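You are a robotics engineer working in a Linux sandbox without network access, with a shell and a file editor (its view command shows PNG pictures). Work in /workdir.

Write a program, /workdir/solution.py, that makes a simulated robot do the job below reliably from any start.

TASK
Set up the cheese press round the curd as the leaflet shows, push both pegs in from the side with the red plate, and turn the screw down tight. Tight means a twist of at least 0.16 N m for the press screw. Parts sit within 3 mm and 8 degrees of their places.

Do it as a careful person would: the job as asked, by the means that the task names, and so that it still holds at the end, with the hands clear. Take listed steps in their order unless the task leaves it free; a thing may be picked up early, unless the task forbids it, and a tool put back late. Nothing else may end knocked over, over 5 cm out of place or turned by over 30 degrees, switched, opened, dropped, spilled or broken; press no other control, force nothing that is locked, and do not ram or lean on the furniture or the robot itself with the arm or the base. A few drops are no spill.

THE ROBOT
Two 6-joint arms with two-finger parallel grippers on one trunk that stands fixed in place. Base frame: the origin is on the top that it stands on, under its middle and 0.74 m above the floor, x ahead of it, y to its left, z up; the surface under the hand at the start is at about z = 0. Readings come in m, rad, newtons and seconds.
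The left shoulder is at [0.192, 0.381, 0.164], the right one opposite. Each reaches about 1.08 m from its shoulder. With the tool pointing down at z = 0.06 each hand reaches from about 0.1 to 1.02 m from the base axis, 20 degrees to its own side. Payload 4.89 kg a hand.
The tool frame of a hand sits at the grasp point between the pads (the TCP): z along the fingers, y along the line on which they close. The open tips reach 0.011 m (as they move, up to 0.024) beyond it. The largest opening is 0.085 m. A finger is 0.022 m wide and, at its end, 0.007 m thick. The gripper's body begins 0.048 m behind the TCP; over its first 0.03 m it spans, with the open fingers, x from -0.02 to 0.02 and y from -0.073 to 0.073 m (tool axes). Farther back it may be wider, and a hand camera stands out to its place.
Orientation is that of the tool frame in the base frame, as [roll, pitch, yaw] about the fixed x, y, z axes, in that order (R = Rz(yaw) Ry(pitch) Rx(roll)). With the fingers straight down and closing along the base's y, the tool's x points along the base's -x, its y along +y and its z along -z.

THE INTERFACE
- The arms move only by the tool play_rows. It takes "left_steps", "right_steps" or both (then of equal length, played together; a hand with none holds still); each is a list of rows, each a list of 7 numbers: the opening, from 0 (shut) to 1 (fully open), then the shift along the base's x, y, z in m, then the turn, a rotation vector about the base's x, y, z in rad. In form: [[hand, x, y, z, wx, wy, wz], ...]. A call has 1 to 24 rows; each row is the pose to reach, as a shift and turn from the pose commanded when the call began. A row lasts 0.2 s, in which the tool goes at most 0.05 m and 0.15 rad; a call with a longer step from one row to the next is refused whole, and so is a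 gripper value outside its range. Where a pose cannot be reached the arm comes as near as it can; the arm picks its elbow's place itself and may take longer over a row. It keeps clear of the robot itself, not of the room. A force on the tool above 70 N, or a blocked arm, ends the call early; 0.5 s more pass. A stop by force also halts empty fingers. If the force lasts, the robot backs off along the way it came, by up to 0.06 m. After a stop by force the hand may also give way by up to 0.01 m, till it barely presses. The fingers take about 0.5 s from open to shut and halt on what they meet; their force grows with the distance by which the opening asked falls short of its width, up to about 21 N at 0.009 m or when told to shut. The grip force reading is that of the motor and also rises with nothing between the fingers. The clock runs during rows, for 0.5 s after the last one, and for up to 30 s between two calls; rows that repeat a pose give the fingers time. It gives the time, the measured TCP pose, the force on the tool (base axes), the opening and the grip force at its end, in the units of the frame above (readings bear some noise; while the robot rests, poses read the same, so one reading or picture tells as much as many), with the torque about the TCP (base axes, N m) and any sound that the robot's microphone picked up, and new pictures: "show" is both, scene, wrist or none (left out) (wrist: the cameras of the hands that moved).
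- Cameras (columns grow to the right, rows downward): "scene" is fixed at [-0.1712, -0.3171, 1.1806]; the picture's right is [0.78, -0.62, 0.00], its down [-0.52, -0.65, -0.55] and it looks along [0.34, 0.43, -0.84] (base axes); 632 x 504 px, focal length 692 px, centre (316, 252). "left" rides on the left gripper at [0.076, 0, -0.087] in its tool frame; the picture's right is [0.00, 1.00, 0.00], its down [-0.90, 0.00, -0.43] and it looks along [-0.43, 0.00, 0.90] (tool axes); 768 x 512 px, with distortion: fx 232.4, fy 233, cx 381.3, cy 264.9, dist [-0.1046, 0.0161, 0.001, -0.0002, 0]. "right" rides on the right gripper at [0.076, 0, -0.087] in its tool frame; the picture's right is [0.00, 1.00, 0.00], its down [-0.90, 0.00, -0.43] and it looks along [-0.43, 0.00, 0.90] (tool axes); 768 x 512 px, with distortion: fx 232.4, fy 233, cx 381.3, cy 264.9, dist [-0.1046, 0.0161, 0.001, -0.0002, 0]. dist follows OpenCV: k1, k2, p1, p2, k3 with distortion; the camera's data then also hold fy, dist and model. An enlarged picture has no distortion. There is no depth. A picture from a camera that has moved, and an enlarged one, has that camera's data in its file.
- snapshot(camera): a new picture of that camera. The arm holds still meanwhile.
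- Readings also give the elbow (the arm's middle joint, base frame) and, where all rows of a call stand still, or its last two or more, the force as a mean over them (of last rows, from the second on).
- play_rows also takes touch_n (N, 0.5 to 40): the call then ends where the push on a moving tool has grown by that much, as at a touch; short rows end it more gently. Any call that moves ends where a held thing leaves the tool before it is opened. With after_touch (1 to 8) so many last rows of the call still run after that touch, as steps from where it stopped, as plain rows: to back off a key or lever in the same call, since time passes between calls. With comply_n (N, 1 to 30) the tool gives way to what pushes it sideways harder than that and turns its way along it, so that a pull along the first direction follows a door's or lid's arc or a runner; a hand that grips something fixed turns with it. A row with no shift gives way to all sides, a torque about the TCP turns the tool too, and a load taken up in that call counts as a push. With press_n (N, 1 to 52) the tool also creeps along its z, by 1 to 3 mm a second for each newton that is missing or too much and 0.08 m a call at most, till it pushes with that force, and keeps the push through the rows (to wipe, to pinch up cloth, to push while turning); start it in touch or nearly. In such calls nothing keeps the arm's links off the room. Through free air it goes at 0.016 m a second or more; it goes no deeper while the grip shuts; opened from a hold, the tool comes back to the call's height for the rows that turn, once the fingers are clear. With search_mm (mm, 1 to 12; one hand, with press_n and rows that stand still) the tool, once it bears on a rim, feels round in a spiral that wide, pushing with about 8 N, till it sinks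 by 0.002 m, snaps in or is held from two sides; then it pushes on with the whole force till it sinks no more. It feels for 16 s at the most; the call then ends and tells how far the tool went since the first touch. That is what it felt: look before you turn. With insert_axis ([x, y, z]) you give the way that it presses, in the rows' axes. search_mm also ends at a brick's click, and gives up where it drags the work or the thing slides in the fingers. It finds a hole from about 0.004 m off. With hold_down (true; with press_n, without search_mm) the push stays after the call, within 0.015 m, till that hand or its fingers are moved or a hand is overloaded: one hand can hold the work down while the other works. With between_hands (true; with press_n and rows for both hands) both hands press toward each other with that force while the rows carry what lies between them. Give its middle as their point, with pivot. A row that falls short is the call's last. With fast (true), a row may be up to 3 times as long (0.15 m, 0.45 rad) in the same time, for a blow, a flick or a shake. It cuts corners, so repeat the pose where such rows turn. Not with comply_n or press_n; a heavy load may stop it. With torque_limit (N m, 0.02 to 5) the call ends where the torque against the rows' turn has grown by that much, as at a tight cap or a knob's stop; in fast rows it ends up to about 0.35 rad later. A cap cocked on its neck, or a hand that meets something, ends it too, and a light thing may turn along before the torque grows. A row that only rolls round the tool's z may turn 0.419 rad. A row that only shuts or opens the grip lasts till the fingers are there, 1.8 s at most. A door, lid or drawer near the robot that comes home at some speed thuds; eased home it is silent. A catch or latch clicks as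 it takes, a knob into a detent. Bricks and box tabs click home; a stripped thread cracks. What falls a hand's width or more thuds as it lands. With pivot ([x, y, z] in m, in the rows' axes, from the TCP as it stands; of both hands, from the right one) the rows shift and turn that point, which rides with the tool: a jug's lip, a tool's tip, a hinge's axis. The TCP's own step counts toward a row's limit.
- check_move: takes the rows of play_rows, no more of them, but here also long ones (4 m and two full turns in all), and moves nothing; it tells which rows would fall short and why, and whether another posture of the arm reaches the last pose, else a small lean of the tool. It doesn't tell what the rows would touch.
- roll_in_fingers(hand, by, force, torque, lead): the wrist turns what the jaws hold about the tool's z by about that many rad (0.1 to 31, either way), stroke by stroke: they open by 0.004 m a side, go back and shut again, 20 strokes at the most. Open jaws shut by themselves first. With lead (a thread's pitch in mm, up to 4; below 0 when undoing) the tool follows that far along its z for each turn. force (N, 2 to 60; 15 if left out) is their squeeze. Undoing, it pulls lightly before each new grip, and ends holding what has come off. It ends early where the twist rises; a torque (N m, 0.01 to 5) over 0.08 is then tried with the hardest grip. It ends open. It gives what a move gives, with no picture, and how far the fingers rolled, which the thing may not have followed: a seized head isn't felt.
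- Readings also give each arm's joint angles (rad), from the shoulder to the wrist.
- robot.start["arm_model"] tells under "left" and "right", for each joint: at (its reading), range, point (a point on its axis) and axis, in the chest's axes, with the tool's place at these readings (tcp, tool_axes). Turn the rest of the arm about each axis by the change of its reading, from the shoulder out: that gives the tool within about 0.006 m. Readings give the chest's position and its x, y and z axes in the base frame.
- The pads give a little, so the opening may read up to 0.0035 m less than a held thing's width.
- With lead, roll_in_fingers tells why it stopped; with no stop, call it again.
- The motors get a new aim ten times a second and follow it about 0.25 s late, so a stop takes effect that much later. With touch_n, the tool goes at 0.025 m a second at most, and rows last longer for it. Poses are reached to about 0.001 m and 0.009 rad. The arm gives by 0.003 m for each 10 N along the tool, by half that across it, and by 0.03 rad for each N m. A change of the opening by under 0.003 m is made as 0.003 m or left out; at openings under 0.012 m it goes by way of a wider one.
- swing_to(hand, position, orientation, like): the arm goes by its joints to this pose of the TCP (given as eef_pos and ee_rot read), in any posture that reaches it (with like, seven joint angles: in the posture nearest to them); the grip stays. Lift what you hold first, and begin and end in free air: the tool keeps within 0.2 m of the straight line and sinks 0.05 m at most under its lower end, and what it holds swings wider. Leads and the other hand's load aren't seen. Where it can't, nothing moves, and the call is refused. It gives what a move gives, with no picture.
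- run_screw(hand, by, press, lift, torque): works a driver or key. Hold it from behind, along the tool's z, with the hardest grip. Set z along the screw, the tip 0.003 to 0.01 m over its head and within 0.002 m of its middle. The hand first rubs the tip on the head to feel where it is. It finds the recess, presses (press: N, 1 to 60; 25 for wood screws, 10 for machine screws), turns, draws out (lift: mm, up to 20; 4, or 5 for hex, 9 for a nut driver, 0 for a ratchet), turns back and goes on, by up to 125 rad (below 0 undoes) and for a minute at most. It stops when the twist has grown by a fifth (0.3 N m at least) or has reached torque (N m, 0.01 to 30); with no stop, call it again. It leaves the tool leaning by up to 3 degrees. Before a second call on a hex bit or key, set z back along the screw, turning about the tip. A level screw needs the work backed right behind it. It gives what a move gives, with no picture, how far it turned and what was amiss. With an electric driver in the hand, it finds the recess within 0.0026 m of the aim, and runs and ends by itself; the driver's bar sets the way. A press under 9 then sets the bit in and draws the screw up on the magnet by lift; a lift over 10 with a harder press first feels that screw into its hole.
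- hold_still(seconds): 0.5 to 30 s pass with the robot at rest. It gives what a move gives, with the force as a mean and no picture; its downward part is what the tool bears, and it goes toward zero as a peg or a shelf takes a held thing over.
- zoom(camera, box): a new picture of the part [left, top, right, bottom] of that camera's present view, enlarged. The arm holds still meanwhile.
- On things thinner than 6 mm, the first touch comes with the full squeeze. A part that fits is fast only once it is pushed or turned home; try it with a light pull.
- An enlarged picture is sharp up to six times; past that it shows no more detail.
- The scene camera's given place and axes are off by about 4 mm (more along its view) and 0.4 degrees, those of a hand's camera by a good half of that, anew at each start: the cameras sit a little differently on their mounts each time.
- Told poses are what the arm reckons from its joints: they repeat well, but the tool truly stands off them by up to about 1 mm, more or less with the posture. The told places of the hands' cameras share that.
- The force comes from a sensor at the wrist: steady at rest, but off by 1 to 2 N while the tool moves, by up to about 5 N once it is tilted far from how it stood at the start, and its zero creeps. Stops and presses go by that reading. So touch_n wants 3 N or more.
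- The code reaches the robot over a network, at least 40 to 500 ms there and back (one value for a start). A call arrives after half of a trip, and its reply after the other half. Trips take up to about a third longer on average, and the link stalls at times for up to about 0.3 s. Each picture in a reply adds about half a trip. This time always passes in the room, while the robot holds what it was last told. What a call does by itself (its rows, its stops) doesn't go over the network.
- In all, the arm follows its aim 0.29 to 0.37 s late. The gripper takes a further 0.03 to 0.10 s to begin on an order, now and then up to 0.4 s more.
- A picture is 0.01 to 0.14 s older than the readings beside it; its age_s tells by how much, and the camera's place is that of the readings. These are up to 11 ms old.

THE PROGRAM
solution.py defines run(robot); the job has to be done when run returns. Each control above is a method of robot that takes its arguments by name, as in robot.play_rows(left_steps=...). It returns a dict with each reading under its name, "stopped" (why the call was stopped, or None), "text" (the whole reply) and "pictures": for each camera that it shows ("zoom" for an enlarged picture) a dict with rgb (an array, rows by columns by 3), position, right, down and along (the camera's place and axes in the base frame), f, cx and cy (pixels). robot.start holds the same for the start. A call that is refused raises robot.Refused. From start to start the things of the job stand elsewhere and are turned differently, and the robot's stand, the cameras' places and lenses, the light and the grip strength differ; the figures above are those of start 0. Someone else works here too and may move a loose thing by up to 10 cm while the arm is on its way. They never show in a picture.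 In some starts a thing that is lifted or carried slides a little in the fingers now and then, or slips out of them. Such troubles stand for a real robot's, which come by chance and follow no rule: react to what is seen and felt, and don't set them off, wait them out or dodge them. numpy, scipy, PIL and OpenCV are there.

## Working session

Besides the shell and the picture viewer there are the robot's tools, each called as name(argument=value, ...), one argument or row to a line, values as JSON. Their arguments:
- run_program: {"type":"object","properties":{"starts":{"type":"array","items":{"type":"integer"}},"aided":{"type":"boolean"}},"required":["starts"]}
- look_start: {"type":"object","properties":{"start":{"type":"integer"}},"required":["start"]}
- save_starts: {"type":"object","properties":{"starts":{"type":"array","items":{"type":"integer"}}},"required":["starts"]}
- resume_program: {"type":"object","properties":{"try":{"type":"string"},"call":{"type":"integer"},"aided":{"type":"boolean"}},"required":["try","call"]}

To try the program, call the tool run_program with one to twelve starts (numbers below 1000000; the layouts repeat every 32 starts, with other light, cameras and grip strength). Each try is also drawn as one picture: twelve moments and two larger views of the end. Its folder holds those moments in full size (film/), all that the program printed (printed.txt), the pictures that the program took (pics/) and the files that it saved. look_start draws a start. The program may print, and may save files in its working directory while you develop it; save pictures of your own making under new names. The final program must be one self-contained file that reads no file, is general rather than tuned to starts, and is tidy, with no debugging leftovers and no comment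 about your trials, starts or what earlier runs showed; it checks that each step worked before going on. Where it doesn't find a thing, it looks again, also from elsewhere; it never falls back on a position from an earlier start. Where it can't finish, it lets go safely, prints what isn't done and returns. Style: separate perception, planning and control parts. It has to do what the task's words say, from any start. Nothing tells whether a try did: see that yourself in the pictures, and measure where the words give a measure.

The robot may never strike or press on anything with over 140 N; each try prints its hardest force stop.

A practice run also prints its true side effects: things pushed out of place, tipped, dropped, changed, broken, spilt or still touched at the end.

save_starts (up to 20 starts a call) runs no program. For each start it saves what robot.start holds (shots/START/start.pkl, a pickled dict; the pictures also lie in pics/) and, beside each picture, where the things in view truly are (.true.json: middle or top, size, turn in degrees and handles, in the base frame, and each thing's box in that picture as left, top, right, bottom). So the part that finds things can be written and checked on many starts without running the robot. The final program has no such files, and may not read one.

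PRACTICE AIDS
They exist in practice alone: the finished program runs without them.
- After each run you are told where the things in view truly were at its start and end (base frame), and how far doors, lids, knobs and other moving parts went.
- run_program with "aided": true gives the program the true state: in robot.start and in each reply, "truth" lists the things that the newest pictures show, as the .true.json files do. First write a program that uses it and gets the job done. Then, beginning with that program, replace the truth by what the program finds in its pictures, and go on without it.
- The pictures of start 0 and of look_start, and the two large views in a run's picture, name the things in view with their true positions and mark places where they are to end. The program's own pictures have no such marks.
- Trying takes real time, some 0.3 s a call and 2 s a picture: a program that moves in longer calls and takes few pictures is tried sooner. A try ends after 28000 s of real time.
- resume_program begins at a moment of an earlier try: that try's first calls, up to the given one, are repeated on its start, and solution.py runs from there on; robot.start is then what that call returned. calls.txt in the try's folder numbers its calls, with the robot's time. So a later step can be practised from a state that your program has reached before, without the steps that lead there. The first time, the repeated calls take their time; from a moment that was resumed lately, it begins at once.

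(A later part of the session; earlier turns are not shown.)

```bash
cd /workdir; cat src/80_skills.py
```

```text
# ======================================================================================
# Control: handling the parts
# ======================================================================================

CURD_GAP, KNOB_GAP = 0.051, 0.066

# Twists of the press screw in N m: where it begins to bear, and what it is tightened to.
SNUG, TIGHT = 0.08, 0.26


def carrying_speed(arm):
    return 0.4 if arm.load.thing.kind == "curd" else 0.7


def observe(arm, thing):
    """Looks at a loose thing from where the hand is, and for it if it isn't where it was."""
    scene, views = arm.rig.scene, [arm.look(thing.corners, 0.012)]
    if scene.refit(thing, views, least=SURE) < SURE and not scene.relocate(thing, views + [arm.look()]):
        where, thing.T = thing.middle, None
        raise Trouble(f"the {thing.kind} is not where it was seen", where)


def close_in(arm, thing, tool):
    """Brings the open fingers round a thing, looking at it on the way; tells whether it lay as planned."""
    hold = inverse(grasp_frame(thing)) @ tool
    arm.move_to(tool @ shift(0, 0, -STANDOFF))
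    observe(arm, thing)
    if not close_to(grasp_frame(thing) @ hold, tool, 4 * MM, 0.07):
        return False
    arm.go(grasp_frame(thing) @ hold @ shift(0, 0, -0.035), 0.4)
    observe(arm, thing)
    if not close_to(grasp_frame(thing) @ hold, tool, 5 * MM, 0.09):
        arm.withdraw()
        return False
    tool = grasp_frame(thing) @ hold
    arm.go(tool @ shift(0, 0, -0.028), 0.3)
    touched = arm.go(tool, 0.08, touch_n=5)
    if distance(arm.tool, tool) > 2.5 * MM:
        raise (Trouble(f"the fingers met something beside the {thing.kind}", thing.middle) if touched
               else OutOfReach(f"the {arm.name} arm stopped short of the {thing.kind}"))
    return True


def approach(arm, thing, grasp, tool):
    """Closes in on a thing, from another side if it turns out to lie otherwise."""
    arm.grip(grasp.gap)
    for _ in range(3):
        with arm.heading_for(tool):
            if close_in(arm, thing, tool):
                return
        cost, tool = best_pick(arm, thing, grasp)
        if not np.isfinite(cost):
            break
    raise Trouble(f"the {thing.kind} has to be taken another way")


def take(arm, thing, grasp, tool):
    """Picks a thing up and measures how it sits in the hand."""
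    approach(arm, thing, grasp, tool)
    held, where = inverse(arm.tool) @ thing.T, thing.middle
    arm.grip(CURD_GAP if thing.kind == "curd" else 0.0)
    if thing.kind != "curd" and not -4 * MM < arm.gap - grasp.width < 3 * MM:
        arm.grip(grasp.gap)
        raise Trouble(f"the fingers did not shut on the {thing.kind} as they should", where)
    if thing.kind == "post" and abs(arm.gap - grasp.width) > 1.1 * MM:
        held = held @ tipped(90, Z)
    arm.load, arm.first_hold = Load(thing, held), held
    thing.T, thing.held = None, True
    start = arm.aim
    if arm.go(shift(0.014 * Z) @ start, 0.1, touch_n=12):
        arm.go(start, 0.1, touch_n=12)
        let_go(arm)
        raise Trouble(f"the {thing.kind} is caught on something", where)
    arm.go(shift(LIFT * Z) @ start, 0.4)
    measure_load(arm, [look_at_load(arm)])


def look_at_load(arm):
    return arm.look(apply(arm.tool @ arm.load.T, skin_of(arm.load.thing.kind)[0][::7]), 0.012)


def measure_load(arm, views):
    """Updates how the load sits in the hand, from views taken where the hand is now."""
    thing = arm.load.thing
    holds = [arm.first_hold] + [arm.load.T] * (not close_to(arm.load.T, arm.first_hold, 3 * MM, 0.05))
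    sighting = best_of(fit_held(thing.kind, arm.tool @ T, arm.tool, arm.gap, views, arm.rig.scene.scenery()) for T in holds)
    if max(sighting.score, sighting.support - 0.3) < 0.4:
        raise arm.lost() if thing.kind == "curd" else Trouble(f"the {thing.kind} has shifted in the hand")
    arm.load = Load(thing, inverse(arm.tool) @ sighting.T)


def sight_place(arm, place):
    """Measures the load and the press afresh; gives the place as it then turns out."""
    scene, thing = arm.rig.scene, arm.load.thing
    skin = skin_of(thing.kind)[0][::7]
    points = apply(arm.tool @ arm.load.T, skin)
    leading = points[points @ place.way > (points @ place.way).max() - 0.03]
    views = [arm.look(np.vstack([leading, leading + (place.T[:3, 3] - (arm.tool @ arm.load.T)[:3, 3]) / 2]), 0.012),
             arm.look(np.vstack([points, scene.base.corners]))]
    measure_load(arm, views)
    carried = arm.tool @ arm.load.T
    if place.side is not None:
        load = [(thing.body, carried)]
        if (scene.refit(scene.base, views, 0.003, load=load, least=0.85) < 0.85
                and not scene.relocate_press(views + [arm.look()], load)):
            raise Trouble("the base is not where it was seen", scene.base.middle)
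        for support in supports_of(scene, thing.kind, place.side):
            scene.refit(support, views, 0.0015, 0.5, load)
        place = place_of(scene, thing.kind, place.side)
    return turned_like(place, thing.kind, carried)


def tool_for(arm, place, back):
    """The tool's pose that holds the load `back` short of its place."""
    return shift(-back * place.way) @ place.T @ inverse(arm.load.T)


def hover(arm, place):
    """Carries the load to just before its place; gives that place as last seen."""
    for _ in range(4):
        cost, place = best_place(arm, arm.load, arm.gap, place)
        if not np.isfinite(cost):
            break
        with arm.heading_for(tool_for(arm, place, 0)):
            arm.move_to(tool_for(arm, place, place.entry + HOVER), carrying_speed(arm))
        place = sight_place(arm, place)
        if close_to(tool_for(arm, place, place.entry + HOVER), arm.aim, 8 * MM, 0.08):
            return place
    raise Trouble(f"the {arm.load.thing.kind} can't be brought to its place as it is held")


def push_in(arm, place, aside):
    """Moves the load into its place, harder if it sticks; gives how far short of home it ends."""
    kind = arm.load.thing.kind
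    arm.go(shift(aside) @ tool_for(arm, place, place.entry - 2 * MM), 0.2)
    if kind == "curd":
        arm.go(tool_for(arm, place, 0.7 * MM), 0.08)
    further = MM if kind == "peg" else 7 * MM
    for force in FITS[kind].pushes if place.side is not None else FITS[kind].pushes[:1]:
        arm.go(shift(aside) @ tool_for(arm, place, -further), 0.05, touch_n=force)
        if misfit(kind, arm.tool @ arm.load.T, place)[0] < 1.5 * MM:
            break
    return misfit(kind, arm.tool @ arm.load.T, place)[0]


def insert(arm, place, attempt):
    """From just before its place, moves the load home; where it won't go, backs out again. Tells whether it is home."""
    kind, clear = arm.load.thing.kind, arm.aim
    arm.go(tool_for(arm, place, place.entry), 0.3)
    place = sight_place(arm, place)
    if close_to(tool_for(arm, place, place.entry), arm.aim, 4 * MM, 0.05):
        aside = place.T[:3, :3] @ apply(turn(Z, 2.1 * attempt), 0.7 * MM * X) * (attempt > 1)
        if push_in(arm, place, aside) < (FITS[kind].slack * MM if place.side is not None else 0.01):
            return True
    arm.go(shift(((clear - arm.aim)[:3, 3] @ place.way) * place.way) @ arm.aim, 0.1)
    return False


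def let_go(arm):
    """Opens the fingers and draws the hand back."""
    thing, held = arm.load
    thing.T, thing.held, arm.load = arm.tool @ held, False, None
    arm.grip(released_gap(thing.kind, CURD_WIDTH if thing.kind == "curd" else arm.gap))
    arm.go(arm.aim @ shift(0, 0, -0.025), 0.15)
    arm.go(arm.aim @ shift(0, 0, 0.025 - STANDOFF), 0.4)


def deliver(arm, place):
    """Takes the load to its place, lets go, and checks by eye how it sits."""
    scene, thing = arm.rig.scene, arm.load.thing
    for attempt in range(5):
        place = hover(arm, place)
        with arm.heading_for(tool_for(arm, place, 0)):
            if insert(arm, place, attempt):
                break
    else:
        raise Trouble(f"the {thing.kind} would not go into its place", place.T[:3, 3])
    let_go(arm)
    if place.side is None:
        sunk = levelled(thing.kind, thing.T)
        thing.T = shift(-lowest_point(thing.kind, sunk) * Z) @ sunk
        observe(arm, thing)
    elif scene.refit(thing, [arm.look(thing.corners)], 0.003, 1.5) < DOUBTFUL or not seat(scene, thing):
        raise Trouble(f"the {thing.kind} does not seem to sit right", thing.middle)


def set_aside(arm):
    """Puts the load down on a free spot of the table, or else on what lies under it; gives where it then is."""
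    thing = arm.load.thing
    for spot in table_places(arm.rig.scene, thing, arm.tool[:3, 3]):
        cost, place = best_place(arm, arm.load, arm.gap, spot)
        if np.isfinite(cost) and arm.travel(tool_for(arm, place, place.entry + HOVER), carrying_speed(arm)):
            break
    height = lowest_point(thing.kind, arm.tool @ arm.load.T)
    with suppress(OutOfReach):
        arm.go(shift((0.7 * MM - height if thing.kind == "curd" else -0.02 - height) * Z) @ arm.aim, 0.08, touch_n=4)
    let_go(arm)
    return thing.middle


def peg_gap(scene, peg):
    return misfit("peg", peg.T, place_of(scene, "peg", peg.side))[0]


def push_home(rig, peg):
    """Pushes a peg's head up to the beam with the shut fingers."""
    scene = rig.scene
    way = place_of(scene, "peg", peg.side).way
    chosen = best_hand(rig, lambda arm: best_push(arm, peg, way))
    if not chosen:
        raise Trouble("no hand can get behind the peg")
    arm, tool, parking = chosen
    arm.other.park(parking)
    arm.grip(0.0)
    behind = shift(-(peg_gap(scene, peg) + 6 * MM) * way) @ tool
    with arm.heading_for(tool):
        arm.move_to(behind @ shift(0, 0, -0.05))
        arm.go(behind, 0.2)
        arm.go(shift(1.5 * MM * way) @ tool, 0.03, touch_n=4)
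    arm.go(behind, 0.2)
    arm.go(behind @ shift(0, 0, -STANDOFF), 0.4)
    peg.T = shift(peg_gap(scene, peg) * way) @ peg.T
    go_to_viewpoint(arm, apply(peg.T, PEG_SHAFT * Z), 0.19, 0.0, 0.0)
    check_peg(arm, peg)


def check_peg(arm, peg):
    scene = arm.rig.scene
    views = [arm.look(peg.corners, 0.025)]
    for thing in supports_of(scene, "peg", peg.side):
        scene.refit(thing, views, 0.002, 0.3)
    if scene.refit(peg, views, 0.003, 0.5) < DOUBTFUL:
        raise Trouble("a peg is not where it was put", peg.middle)


def screw_gap(scene):
    """How far the screw's tip stands over the pressure block."""
    block = scene.fitted("block")
    return scene.fitted("screw").T[2, 3] - apply(block.T, block.body.high[2] * Z)[2]


def check_screw(arm, screw):
    scene, beam = arm.rig.scene, arm.rig.scene.fitted("beam")
    views = [arm.look(screw.corners), arm.look(beam.corners)]
    if min(scene.refit(beam, views, 0.002, 0.5), scene.refit(screw, views, 0.002, 3)) < DOUBTFUL:
        raise Trouble("the screw is not where it was put", screw.middle)


def wind(arm, screw):
    """Grips the knob and turns it through a stroke; tells whether it came tight.

    The arm overruns a stop by torque, so near the end the knob is turned in small steps, with the twist read after each."""
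    def screwed(angle):
        return shift(-angle * SCREW_PITCH / (2 * np.pi) * Z) @ start @ turn(Z, angle)

    start, first_roll, zero = arm.aim, arm.joints[5], arm.reading("moment")[2]
    arm.grip(0.0)
    angle, twist, small_steps = 0.0, 0.0, 4
    for _ in range(120):
        if twist > TIGHT or angle > STROKE - 0.02 or not 0.042 < arm.gap < 0.054:
            break
        if small_steps > 0 or twist > SNUG:
            angles, small_steps = [angle + 0.03] * 3, small_steps - 1
            stopped = arm.play([screwed(a) for a in angles])
        else:
            angles = np.minimum(np.arange(angle, STROKE, 0.1)[:24] + 0.1, STROKE)
            stopped = arm.play([screwed(a) for a in angles], torque_limit=SNUG)
        angle, twist = angles[-1], arm.reading("moment")[2] - zero
        if stopped:
            angle, small_steps = abs(arm.joints[5] - first_roll), 12
    arm.grip(KNOB_GAP)
    screw.T = screwed(angle) @ inverse(start) @ screw.T
    if twist > TIGHT:
        return True
    if angle < STROKE - 0.02:
        raise Trouble("the fingers could not turn the screw's knob", screw.middle)
    arm.follow([[screwed(angle) @ turn(Z, -back) for back in np.linspace(0, angle, 4)]])
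    return False


def tighten(rig):
    """Turns the screw down till it resists with the twist TIGHT."""
    scene, screw = rig.scene, rig.scene.fitted("screw")
    chosen = best_hand(rig, lambda arm: best_knob_grip(arm, screw, KNOB_GAP))
    if not chosen:
        raise Trouble("no hand can get at the screw")
    arm, tool, parking = chosen
    arm.other.park(parking)
    arm.grip(KNOB_GAP)
    arm.move_to(shift(STANDOFF * Z) @ tool)
    check_screw(arm, screw)
    tool = knob_pose(screw, tool)
    arm.go(shift(0.03 * Z) @ tool, 0.3)
    if arm.go(tool, 0.08, touch_n=5):
        raise Trouble("the fingers met the screw's knob", screw.middle)
    strokes = int((max(screw_gap(scene), 0) + 4 * MM) / (SCREW_PITCH * STROKE / (2 * np.pi))) + 1
    tight = any(wind(arm, screw) for _ in range(strokes))
    arm.go(shift(STANDOFF * Z) @ arm.aim, 0.3)
    check_screw(arm, screw)
    if not tight:
        raise Trouble("the screw did not come tight", screw.middle)
    if screw_gap(scene) > 3 * MM:
        raise Trouble("the screw is stuck above the block", screw.middle)
```

```bash
cd /workdir; cat src/40_scene.py; cat src/34_finder.py
```

```text
# ======================================================================================
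# Perception: what is known of the table
# ======================================================================================

OPEN_PADS = Body([Block((-0.011, 0.04255, -0.027), (0.011, 0.04915, 0.0104), place=turn(Z, a)) for a in (0, np.pi)],
                 spacing=1.5 * MM)


class Thing:
    """A thing of a known kind. T is its pose, or None while it is in a hand or its whereabouts are unknown.

    A part that sits in the press is `fitted`; `side` then tells the two posts and the two pegs apart."""

    def __init__(self, kind):
        self.kind, self.body = kind, BODIES[kind]
        self.T, self.held, self.fitted, self.side = None, False, False, 0

    @property
    def middle(self):
        return apply(self.T, self.body.middle)

    @property
    def corners(self):
        return corners_of(self.body, self.T)


class Scene:
    """The kit's parts, the other known things, and a map of whatever else stands on the table."""

    LOW, HIGH, CELL = np.array([-0.1, -0.95, 0.0]), np.array([0.7, 0.9, 0.4]), 0.005

    # The wall beyond the table, the table's length, and the edge of the open door as seen from the table's left end.
    WALL, LENGTH, DOOR = 0.715, 1.92, frame((-0.06, 0.1, 0), Z, (0.369, 0.929, 0))

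    def __init__(self, bases):
        self.parts = [Thing(kind) for kind in KIT]
        self.bystanders = [Thing(kind) for kind in BYSTANDERS]
        self.base = self.parts[0]
        self.bases, self.stand = bases, stand_capsules(bases)
        self.left_edge = 0.45
        self.heights = self.clutter = None

    def known(self, ignore=()):
        return [thing for thing in self.parts + self.bystanders if thing.T is not None and thing not in ignore]

    def scenery(self, ignore=()):
        return [(thing.body, thing.T) for thing in self.known(ignore)]

    def of_kind(self, *kinds):
        return [thing for thing in self.parts + self.bystanders if thing.kind in kinds]

    def missing(self):
        return [part for part in self.parts if part.T is None and not part.held]

    def loose(self):
        return [part for part in self.parts[1:] if part.T is not None and not part.fitted]

    def fitted(self, kind, side=0):
        return next((part for part in self.parts if part.fitted and part.kind == kind and part.side == side), None)

    def press(self):
        return [self.base] + [part for part in self.parts if part.fitted]

    def move_press(self, T):
        """Puts the base at a new pose, together with all that sits on it."""
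        change = T @ inverse(self.base.T)
        for part in self.press():
            part.T = change @ part.T

    def distance_to_room(self, points):
        """How far points are from the walls, the curtain at the table's right end, and the door and its handle at its left."""
        x, y, z = points.T
        along, behind, _ = apply(inverse(shift(self.left_edge * Y) @ self.DOOR), points).T
        right = y - self.left_edge + self.LENGTH
        curtain, door = beyond(x + 0.08, right - 0.17), beyond(-along - 0.025, -behind - 0.01)
        return np.min([self.WALL - x, right, curtain, door, beyond(0.03 - along, -behind - 0.075, z - 0.3)], 0)

    def distance(self, points, within, ignore=()):
        """How far points are from all things and from the room; a lower bound beyond `within`."""
        flat = points.reshape(-1, 3)
        within = np.broadcast_to(within, points.shape[:-1]).ravel()
        free = self.distance_to_room(flat)
        low = np.flatnonzero(flat[:, 2] < 0.29 + within)
        if self.clutter is not None:
            cells = (flat[low] - self.LOW) / self.CELL
            free[low] = np.minimum(free[low], ndimage.map_coordinates(self.clutter, cells.T, order=1, mode="nearest"))
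        for thing in self.known(ignore):
            offset = flat[low] - thing.middle
            near = low[np.einsum("ij,ij->i", offset, offset) < (thing.body.radius + within[low]) ** 2]
            if len(near):
                free[near] = np.minimum(free[near], thing.body.depth(apply(inverse(thing.T), flat[near]), within[near]))
        return free.reshape(points.shape[:-1])

    # ---- finding things anew

    def find(self, things, views, least, low=LOW, high=HIGH, propped=False):
        """Looks in the views for those of the things whose whereabouts are unknown."""
        things = [thing for thing in things if thing.T is None and not thing.held]
        kinds = [thing.kind for thing in things]
        for sighting in find_things(views, kinds, self.known(), low[:2], high[:2], least, propped) if things else ():
            next(thing for thing in things if thing.kind == sighting.kind and thing.T is None).T = sighting.T

    def take_stock(self, views):
        """Finds all things in views of the whole table: first the plainest, which serve to align the cameras."""
        for thing in self.known():
            thing.T = None
        self.find(self.of_kind("base", "hoop", "dish", "drainer", "holder", "saucer"), views, 0.58)
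        landmarks = {thing: resting_guess(thing.kind, thing.T) for thing in self.known()}
        if len(landmarks) > 2:
            fit_edges(list(landmarks.values()), views, (), (5 * MM, 2.5 * MM, 1.5 * MM), list({view.camera for view in views}))
        for thing, guess in landmarks.items():
            thing.T = guess.T
        self.find(self.of_kind("leaflet", "beam", "base"), views, 0.55)
        for least in (0.65, 0.52):
            self.find(self.parts + self.bystanders, views, least)
        self.map_rest(views)

    def face_base(self, views):
        """Turns the base's pose so that the red plate is on its -y side; tells whether the views leave no doubt of that."""
        poses = [self.base.T, self.base.T @ turn(Z, np.pi)]
        red = [red_plate_seen(T, views, self.scenery([self.base])) for T in poses]
        self.base.T = poses[int(np.argmax(red))]
        return max(red) > 0.6 + 4 * min(red)

    def map_rest(self, views):
        """Maps the table's left edge and all that is not among the known things."""
        self.left_edge, heights = map_table(views, self.known(), self.LOW[:2], self.HIGH[:2], self.CELL)
        self.set_clutter(heights)

    def set_clutter(self, heights):
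        """Takes heights over the table's cells as obstacles, except where known things stand."""
        covered = np.zeros(heights.shape, np.uint8)
        for thing in self.known():
            cells = np.round((apply(thing.T, skin_of(thing.kind)[0]) - self.LOW) / self.CELL).astype(np.int32)
            cv2.fillConvexPoly(covered, cv2.convexHull(cells[:, [1, 0]].copy()), 1)
        self.heights = np.where(ndimage.binary_dilation(covered, iterations=3), 0, heights)
        levels = np.arange(0, self.HIGH[2], self.CELL, np.float32)
        squared = np.ones((*heights.shape, len(levels)), np.float32)
        for z in levels[levels < self.heights.max()]:
            beside = (ndimage.distance_transform_edt(self.heights <= z) * self.CELL).astype(np.float32)
            np.minimum(squared, beside[..., None] ** 2 + np.maximum(levels - z, 0) ** 2, out=squared)
        self.clutter = np.sqrt(squared) - self.CELL / 2

    # ---- keeping known things up to date

    def refit(self, thing, views, spread=0.01, give=1.0, load=(), least=DOUBTFUL):
        """Fits a thing from its last pose, keeps the result if it is believable, and gives its score."""
        give *= 6 if leans(thing.kind, thing.T) and not thing.fitted else 1
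        scenery, moves = self.scenery([thing]) + list(load), []
        if thing.kind == "screw":
            moves = [tipped(degrees, Z) for degrees in (15, 30, 45)]
        elif thing.kind == "peg" and thing.fitted:
            moves = [shift(k * 0.005 * Z) for k in range(-4, 5) if k]
        sighting = unless_bettered(track(thing.kind, thing.T, views, scenery, spread, give),
                                   [settle(thing.kind, thing.T @ move, views, scenery, spread, give) for move in moves])
        score = max(sighting.score, sighting.support - 0.3)
        if score > least:
            if thing is self.base:
                self.move_press(sighting.T)
            thing.T = sighting.T
        return score

    def relocate(self, thing, views):
        """Looks for a loose thing at and near its last pose; tells whether it was found."""
        scenery, middle = self.scenery([thing]), thing.middle[:2]
        best = best_of([polish(settle(thing.kind, thing.T, views, scenery), views, scenery)]
                       + find_things(views, [thing.kind], self.known([thing]), middle - 0.25, middle + 0.25, DOUBTFUL))
        if best.score > DOUBTFUL:
            thing.T = best.T
        return best.score > DOUBTFUL

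    def relocate_press(self, views, load=()):
        """Looks for the base, with all that sits on it, at and near its last pose; tells whether it was found."""
        last, others = self.base.T, self.known(self.press())
        riders = [(part.body, inverse(last) @ part.T) for part in self.press()[1:]]
        layers = Layers(views, [unexplained(view, others) for view in views], last[:2, 3] - 0.3, last[:2, 3] + 0.3)

        def fit(T, *spreads):
            for spread in spreads:
                scenery = self.scenery(self.press()) + list(load) + [(body, T @ rider) for body, rider in riders]
                sighting = track("base", T, views, scenery, spread)
                T = sighting.T
            return sighting

        starts = [T if T[:3, 0] @ last[:3, 0] > 0 else T @ turn(Z, np.pi)
                  for _, T, *_ in candidates(layers, "base", rests_of("base")[0], 4)]
        best = unless_bettered(fit(last, 0.003), [fit(T, 0.01, 0.003) for T in [last] + starts])
        if best.score > DOUBTFUL:
            self.move_press(best.T)
        return best.score > DOUBTFUL

    def calibrate(self, camera, carrier, views):
        """Fits a camera's mount to views of the base and of the open pads; tells whether the result is sound."""
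        before = camera.correction
        base = resting_guess("base", self.base.T)
        pads = Guess(OPEN_PADS, np.eye(4), [0.4 * MM, 0.1 * MM, 0.5 * MM, 0.002, 0.002, 0.002], np.eye(4), carrier)
        fit_edges([base, pads], views, self.scenery([self.base]), (6 * MM, 3 * MM, 1.5 * MM, MM, 0.6 * MM), [camera])
        if base.support < SURE:
            camera.correction = before
            return False
        self.move_press(base.T)
        camera.calibrated = True
        return True

    def review(self, views, low=LOW, high=HIGH):
        """Brings up to date what fresh views show of a region: things may have been moved, knocked or dropped."""
        exact = [view for view in views if view.camera.calibrated] or views

        def showing(thing, among):
            near = nearest_views(among, thing.kind, thing.T, self.scenery([thing]), 4)
            return near if len(near) > 1 and np.all((thing.middle > low) & (thing.middle < high)) else []

        def colours_agree(thing, near, least):
            return colour_match(thing.kind, thing.T, near, self.scenery([thing])) > least

        near = showing(self.base, exact)
        if near and self.refit(self.base, near, 0.003, least=SURE) < SURE:
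            self.relocate_press(exact)
        for part in self.press()[:0:-1]:
            near = showing(part, exact)
            if not near or part.kind in ("drainer", "curd", "follower") and part is not self.press()[-1]:
                continue
            if part.kind in ("beam", "peg", "screw"):
                self.refit(part, near, 0.002, 3 if part.kind == "screw" else 0.5)
            if not colours_agree(part, near, 0.25) and track(part.kind, part.T, near, self.scenery([part]), MM).support < 0.45:
                part.T, part.fitted = None, False
        doubted = {}
        for thing in self.known(self.press()):
            near = showing(thing, views)
            if near and self.refit(thing, near) < 0.6:
                doubted[thing] = thing.T if colours_agree(thing, near, 0.5) else None
                thing.T = None
        for least, propped in ((0.65, False), (0.6, True), (0.52, False)):
            self.find(self.missing() + [thing for thing in doubted if thing in self.bystanders], views, least, low, high, propped)
        for thing, T in doubted.items():
            if thing.T is None and T is not None and all(overlap(Sighting(thing.kind, T), o) < 0.1 for o in self.known()):
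                thing.T = T
        if self.heights is not None:
            self.set_clutter(self.heights)
# ======================================================================================
# Perception: finding things on the table
# ======================================================================================

Sighting = namedtuple("Sighting", "kind T score support", defaults=(0.0, 0.0))

# A sighting with a score over SURE needs no second thought; one under DOUBTFUL is not believed.
SURE, DOUBTFUL = 0.75, 0.5


def silhouette(view, sighting, grow=2):
    """A mask of the pixels that a thing covers, grown a little."""
    mask = np.zeros(view.size[::-1], np.float32)
    for solid in BODIES[sighting.kind].solids:
        pixels = view.project(apply(sighting.T, solid.hull))
        pixels = np.round(pixels[pixels[:, 0] > -1e4]).astype(np.int32)
        if solid.colour and len(pixels):
            cv2.fillConvexPoly(mask, cv2.convexHull(pixels), 1)
    return cv2.dilate(mask, np.ones((2 * grow + 1, 2 * grow + 1)))


def unexplained(view, known):
    """A mask of the pixels that show neither the robot nor a known thing in its own colours."""
    mask = view.unscreened.copy()
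    for sighting in known:
        covered = silhouette(view, sighting) > 0
        colours = {solid.colour for solid in BODIES[sighting.kind].solids if solid.colour}
        mask[covered] *= 0 if "paper" in colours else 1 - np.max([likeness(view.tints[covered], c) for c in colours], 0)
    return mask


class Layers:
    """Level slices of the space over a part of the table, coloured as the unmasked parts of views show them."""

    def __init__(self, views, masks, low, high, cell=3 * MM):
        self.views, self.masks, self.low, self.cell = views, masks, np.asarray(low, float), cell
        self.shape = tuple(np.round((high - self.low) / cell).astype(int))
        self.forget()

    def forget(self):
        """Drops the coloured slices made so far, which take much memory."""
        self.pictures, self.sheets = {None: self.masks}, {}

    def summed(self, pictures, z):
        """One picture for each view, laid on the level z and added up."""
        cells = np.array([[0, self.cell, self.low[0]], [self.cell, 0, self.low[1]], [0, 0, z], [0, 0, 1]])
        return sum(cv2.warpPerspective(picture, view.lens @ inverse(view.pose)[:3] @ cells, self.shape[::-1],
                                       flags=cv2.INTER_LINEAR | cv2.WARP_INVERSE_MAP)
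                   for view, picture in zip(self.views, pictures))

    def sheet(self, colour, level):
        """For each cell of a level: the share of the views that show this colour there (None: their number)."""
        if colour not in self.pictures:
            self.pictures[colour] = [mask * likeness(view.tints, colour) for view, mask in zip(self.views, self.masks)]
        if (colour, level) not in self.sheets:
            total = self.summed(self.pictures[colour], level * self.cell)
            self.sheets[colour, level] = (total / (self.sheet(None, level) + 0.2) if colour else total).astype(np.float16)
        return self.sheets[colour, level]

    @cached_property
    def table(self):
        """A mask of the cells well within the table: the floor beyond its edges has the colour of the kit's wood."""
        bare = np.argwhere(ndimage.binary_opening(self.sheet("table", 0) > 0.5, np.ones((4, 4))))
        mask = np.zeros(self.shape, np.uint8)
        if len(bare):
            cv2.fillConvexPoly(mask, cv2.convexHull(bare[:, ::-1].astype(np.int32)), 1)
        return ndimage.binary_erosion(mask, iterations=round(0.015 / self.cell), border_value=1)

    def match(self, template, cells, yaw):
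        """How well a template fits with its middle over each of the cells."""
        points, colours, weights = template
        steps = np.round(apply(turn(Z, yaw), points) / self.cell).astype(int)
        score = np.zeros(len(cells[0]), np.float32)
        for (i, j, level), colour, weight in zip(steps, colours, weights):
            flat = (cells[0] + i) * self.shape[1] + cells[1] + j
            score += np.float32(weight) * self.sheet(colour, level).take(flat, mode="clip")
        return score


def template_of(kind, rest):
    """Points that should show the thing's colours (weights over 0) and points beside it that should not."""
    points, normals, colours = (a[skin_of(kind)[2].astype(bool)] for a in skin_of(kind))
    reach = np.clip(BODIES[kind].radius / 8, 6 * MM, 0.02)
    points, normals = apply(rest, points), normals @ rest[:3, :3].T
    inside, beside = points - MM * normals, points + reach * unit(normals * [1, 1, 0])
    clear = cKDTree(points[:, :2]).query(beside[:, :2])[0] > 0.7 * reach
    groups = [(inside, np.flatnonzero(normals[:, 2] > -0.45), 1.0), (beside, np.flatnonzero(clear), -0.7)]
    rng = np.random.default_rng(0)
    groups = [(p, rng.permutation(chosen)[:60], weight) for p, chosen, weight in groups]
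    return (np.vstack([p[chosen] for p, chosen, _ in groups]), np.concatenate([colours[chosen] for _, chosen, _ in groups]),
            np.concatenate([np.full(len(chosen), weight / max(len(chosen), 1)) for _, chosen, weight in groups]))


def candidates(layers, kind, rest, count):
    """Rough sightings: the poses of this way of resting that go best with the colours."""
    body, template = BODIES[kind], template_of(kind, rest)
    points, colours, weights = template
    k = np.argmin(np.hypot(points[:, 0], points[:, 1]) + (weights < 0) + (colours != Counter(colours).most_common(1)[0][0]))
    spread_by = int(np.hypot(*points[k, :2]) / layers.cell) + 1
    likely = ndimage.maximum_filter(layers.sheet(colours[k], round(points[k, 2] / layers.cell)) > 0.4, 2 * spread_by + 3)
    stride = max(1, int(body.radius / 0.06))
    cells = tuple(stride * c for c in np.nonzero((likely & layers.table)[::stride, ::stride]))
    if not len(cells[0]):
        return []
    upright = abs(rest[2, 2]) > 0.99
    span = 2 * np.pi / (FOLDS.get(kind, np.inf) if upright else 1)
    width = np.hypot(points[:, 0], points[:, 1]).max()
    yaws = np.linspace(0, span, max(1, int(span * width / (2.2 * stride * layers.cell))), endpoint=False)
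    scores = np.array([layers.match(template, cells, yaw) for yaw in yaws])
    places = np.column_stack(cells) * layers.cell + layers.low
    found = []
    while len(found) < count and scores.max() > 0.3:
        a, c = np.unravel_index(np.argmax(scores), scores.shape)
        found.append(Sighting(kind, shift(*places[c], 0) @ turn(Z, yaws[a]) @ rest, scores[a, c]))
        alike = np.abs(wrap(yaws - yaws[a])) < (4 if upright and kind != "rest" else 2.2)
        scores[np.ix_(alike, np.linalg.norm(places - places[c], axis=1) < 0.7 * width + 0.01)] = 0
    return found


def resting_guess(kind, T, spread=0.01, give=1.0):
    """A guess that a thing is about here and rests as it does now; `give` loosens its height and lean."""
    if not leans(kind, T):
        T = levelled(kind, T)
    if abs(lowest_point(kind, T)) < 3 * MM:
        T = shift(-lowest_point(kind, T) * Z) @ T
    body, axis = BODIES[kind], T[:3, 2]
    middle = apply(T, body.middle)
    if abs(axis[2]) > 0.9:
        spin = 1e-4 if kind not in FOLDS and kind != "screw" else 0.2
        lean = 1e-5 if kind == "base" else 0.004 * give
        return Guess(body, T, [spread, spread, 0.7 * MM * give, lean, lean, spin], shift(*middle[:2], lowest_point(kind, T)))
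    roll = 0.3 if kind == "screw" else 0.004 * give
    return Guess(body, T, [0.7 * MM * give, spread, spread, 0.2, 0.008 * give, roll], frame(middle, axis, Z))


def nearest_views(views, kind, T, scenery, count=5):
    """The views that show a thing best."""
    points = apply(T, skin_of(kind)[0][::len(skin_of(kind)[0]) // 12])

    def merit(view):
        pixels = view.project(points)
        shown = view.shows(pixels, 5) & (np.linalg.norm(points - view.eye, axis=1) < 0.8)
        shown[shown] = view.unscreened[tuple(pixels[shown].astype(int).T[::-1])] > 0
        shown[shown] = ~hidden(points[shown], view.eye, scenery)
        return shown.mean() ** 2 * view.lens[0, 0] / np.linalg.norm(view.eye - points.mean(0)) * (shown.mean() > 0.3)

    merits = np.array([merit(view) for view in views])
    return [views[i] for i in np.argsort(-merits)[:count] if merits[i] > 0]


def judge(kind, guess, views, scenery, spans):
    """Fits a guess to the views; the score tells how well the thing's edges and colours then agree."""
    if not views:
        return Sighting(kind, guess.T)
    fit_edges([guess], views, scenery, spans)
    return Sighting(kind, guess.T, guess.support * colour_match(kind, guess.T, views, scenery) ** 0.5, guess.support)


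def settle(kind, T, views, scenery, spread=0.01, give=1.0):
    """Fits a resting thing to the views, from a pose that is off by about `spread`."""
    spans = (7 * MM, 3 * MM, 1.5 * MM) if spread > 5 * MM else (2 * spread + MM, 2 * MM, MM)
    return judge(kind, resting_guess(kind, T, spread, give), views, scenery, spans)


def best_of(sightings):
    return max(sightings, key=lambda sighting: sighting.score)


def unless_bettered(sighting, others, margin=0.02):
    """A sighting, or the best of the others if that is clearly better."""
    return best_of([sighting] + [other for other in others if other.score > sighting.score + margin])


def track(kind, T, views, scenery, spread, give=1.0):
    """Fits a resting thing that most likely is still where it was."""
    stayed = judge(kind, resting_guess(kind, T, spread, give), views, scenery, (1.5 * MM, MM))
    return unless_bettered(stayed, [settle(kind, T, views, scenery, spread, give)])


def fit_held(kind, T, tool, gap, views, scenery):
    """Fits a part that was held at the pose T; it may since have slid or swung between the fingers."""
    pads = tool @ shift(0, 0, 0.01)
    doubt = np.array([2 * MM, 0.5 * MM, MM, 0.008, 0.04, 0.02])
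    squeeze = tool @ np.diag([1, max((gap + PAD_GIVE) / CURD_WIDTH, 0.8) if kind == "curd" else 1, 1, 1]) @ inverse(tool)

    def fit(start, loose=1.0, spans=(4 * MM, 2 * MM, MM)):
        sighting = judge(kind, Guess(BODIES[kind], squeeze @ start, loose * doubt, pads), views, scenery, spans)
        P = inverse(squeeze) @ sighting.T
        return sighting._replace(T=frame(P[:3, 3], P[:3, 2], P[:3, 0]))

    best = fit(T)
    if kind == "screw":
        best = best_of([best] + [fit(T @ tipped(degrees, Z)) for degrees in (15, 30, 45)])
    if best.score < SURE:
        slides = [shift(MM * np.array(v)) for v in ((0, 0, 0), (0, 0, 6), (0, 0, 13), (7, 0, 0), (-7, 0, 0))]
        swings = [turn(Y, angle) for angle in (0.07, -0.07, 0.16, -0.16, 0.3, -0.3)]
        other = best_of(fit(pads @ slip @ inverse(pads) @ T, 3.0, (7 * MM, 3 * MM)) for slip in slides + swings)
        best = unless_bettered(best, [fit(other.T)], 0.05)
    return best


def polish(sighting, views, scenery):
    """The best fit among a sighting and the poses that look much like it, propped-up ones included."""
    kind, best = sighting.kind, sighting
    views = nearest_views(views, kind, sighting.T, scenery)
    turns = {"post": (90, 45, 135) if sighting.T[2, 2] > 0.9 else (90,), "screw": (20, 40)}.get(kind, ())
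    for degrees in turns:
        T = sighting.T @ tipped(degrees, Z)
        best = best_of([best, settle(kind, T, views, scenery)])
    propped = settle(kind, best.T, views, scenery, give=12)
    if propped.score > best.score + 0.06 and lowest_point(kind, propped.T) > -3 * MM:
        best = propped
    return best


def red_plate_seen(T, views, scenery):
    """In how many views the base's red plate shows where this pose has it; a part of it counts in proportion."""
    plate = apply(T, list(itertools.product(np.linspace(-0.035, 0.035, 8), [-0.0686], [0.011, 0.018, 0.025])))
    red = 0.0
    for view in views:
        pixels = view.project(plate)
        shown = view.shows(pixels) & (unit(plate - view.eye) @ T[:3, 1] > 0.1)
        shown[shown] = ~hidden(plate[shown], view.eye, scenery + view.screens)
        columns, rows = np.round(pixels[shown]).astype(int).T
        red += likeness(view.tints[rows, columns], "red").sum() / len(plate)
    return red


def overlap(a, b):
    """How much two sighted things would stand in each other, from 0 to 1."""
    def share(p, q):
        points = apply(inverse(q.T) @ p.T, skin_of(p.kind)[0] - MM * skin_of(p.kind)[1])
        return np.mean(BODIES[q.kind].depth(points, MM) < 0)

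    return max(share(a, b), share(b, a))


def find_things(views, wanted, known, low, high, least, propped=False):
    """Looks for things of the wanted kinds within a rectangle, flat on the table or else propped up on the known ones."""
    missing, found, fitted = Counter(wanted), [], []
    layers = Layers(views, [unexplained(view, known) for view in views], low, high)
    scenery = [(BODIES[sighting.kind], sighting.T) for sighting in known]
    for kind, count in missing.items():
        rough = [sighting for rest in (perches_of(kind) if propped else rests_of(kind))
                 for sighting in candidates(layers, kind, rest, count + 1)]
        rough = (s for s in sorted(rough, key=lambda s: -s.score) if not any(overlap(s, other) > 0.3 for other in known))
        for _, T, *_ in itertools.islice(rough, 16):
            fitted.append(settle(kind, T, nearest_views(views, kind, T, scenery, 4), scenery, give=30 if propped else 1))
        layers.forget()
    for sighting in sorted(fitted, key=lambda sighting: -sighting.score):
        if missing[sighting.kind] and sighting.score > least - 0.2 and all(overlap(sighting, o) < 0.1 for o in known + found):
            sighting = polish(sighting, views, scenery + [(BODIES[other.kind], other.T) for other in found])
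            if sighting.score > least:
                found.append(sighting)
                missing[sighting.kind] -= 1
    return found


def map_table(views, known, low, high, cell):
    """Where the table ends on the left, and over each cell the height of whatever unknown thing stands there."""
    masks = [view.unscreened * np.maximum(likeness(view.tints, "table"),
                                          1 - np.max([silhouette(view, sighting, 3) for sighting in known], 0)) for view in views]
    layers = Layers(views, masks, low, high, cell)
    seen, bare = layers.sheet(None, 0) > 0.9, layers.sheet("table", 0) > 0.5
    edge = np.flatnonzero(bare.sum(0) > 0.3 * seen.sum(0) + 10).max()
    heights = np.zeros(layers.shape)
    for level in range(1, int(0.28 / cell)):
        count, table = layers.sheet(None, level).astype(float), layers.sheet("table", level)
        filled = table * (count + 0.2) < np.maximum(0.5, 0.12 * count)
        if level == 1:
            standing = ndimage.binary_opening(filled & (count > 1.5), np.ones((2, 2)))
            standing[:, edge - 2:] = standing[:int((-0.05 - low[0]) / cell)] = False
            near = ndimage.binary_dilation(standing, iterations=2)
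        standing &= filled
        heights[standing | (near & filled & (count > 2.5) & (level * cell < 0.09))] = (level + 0.5) * cell
    return low[1] + edge * cell, heights + 0.005 * (heights > 0)
```

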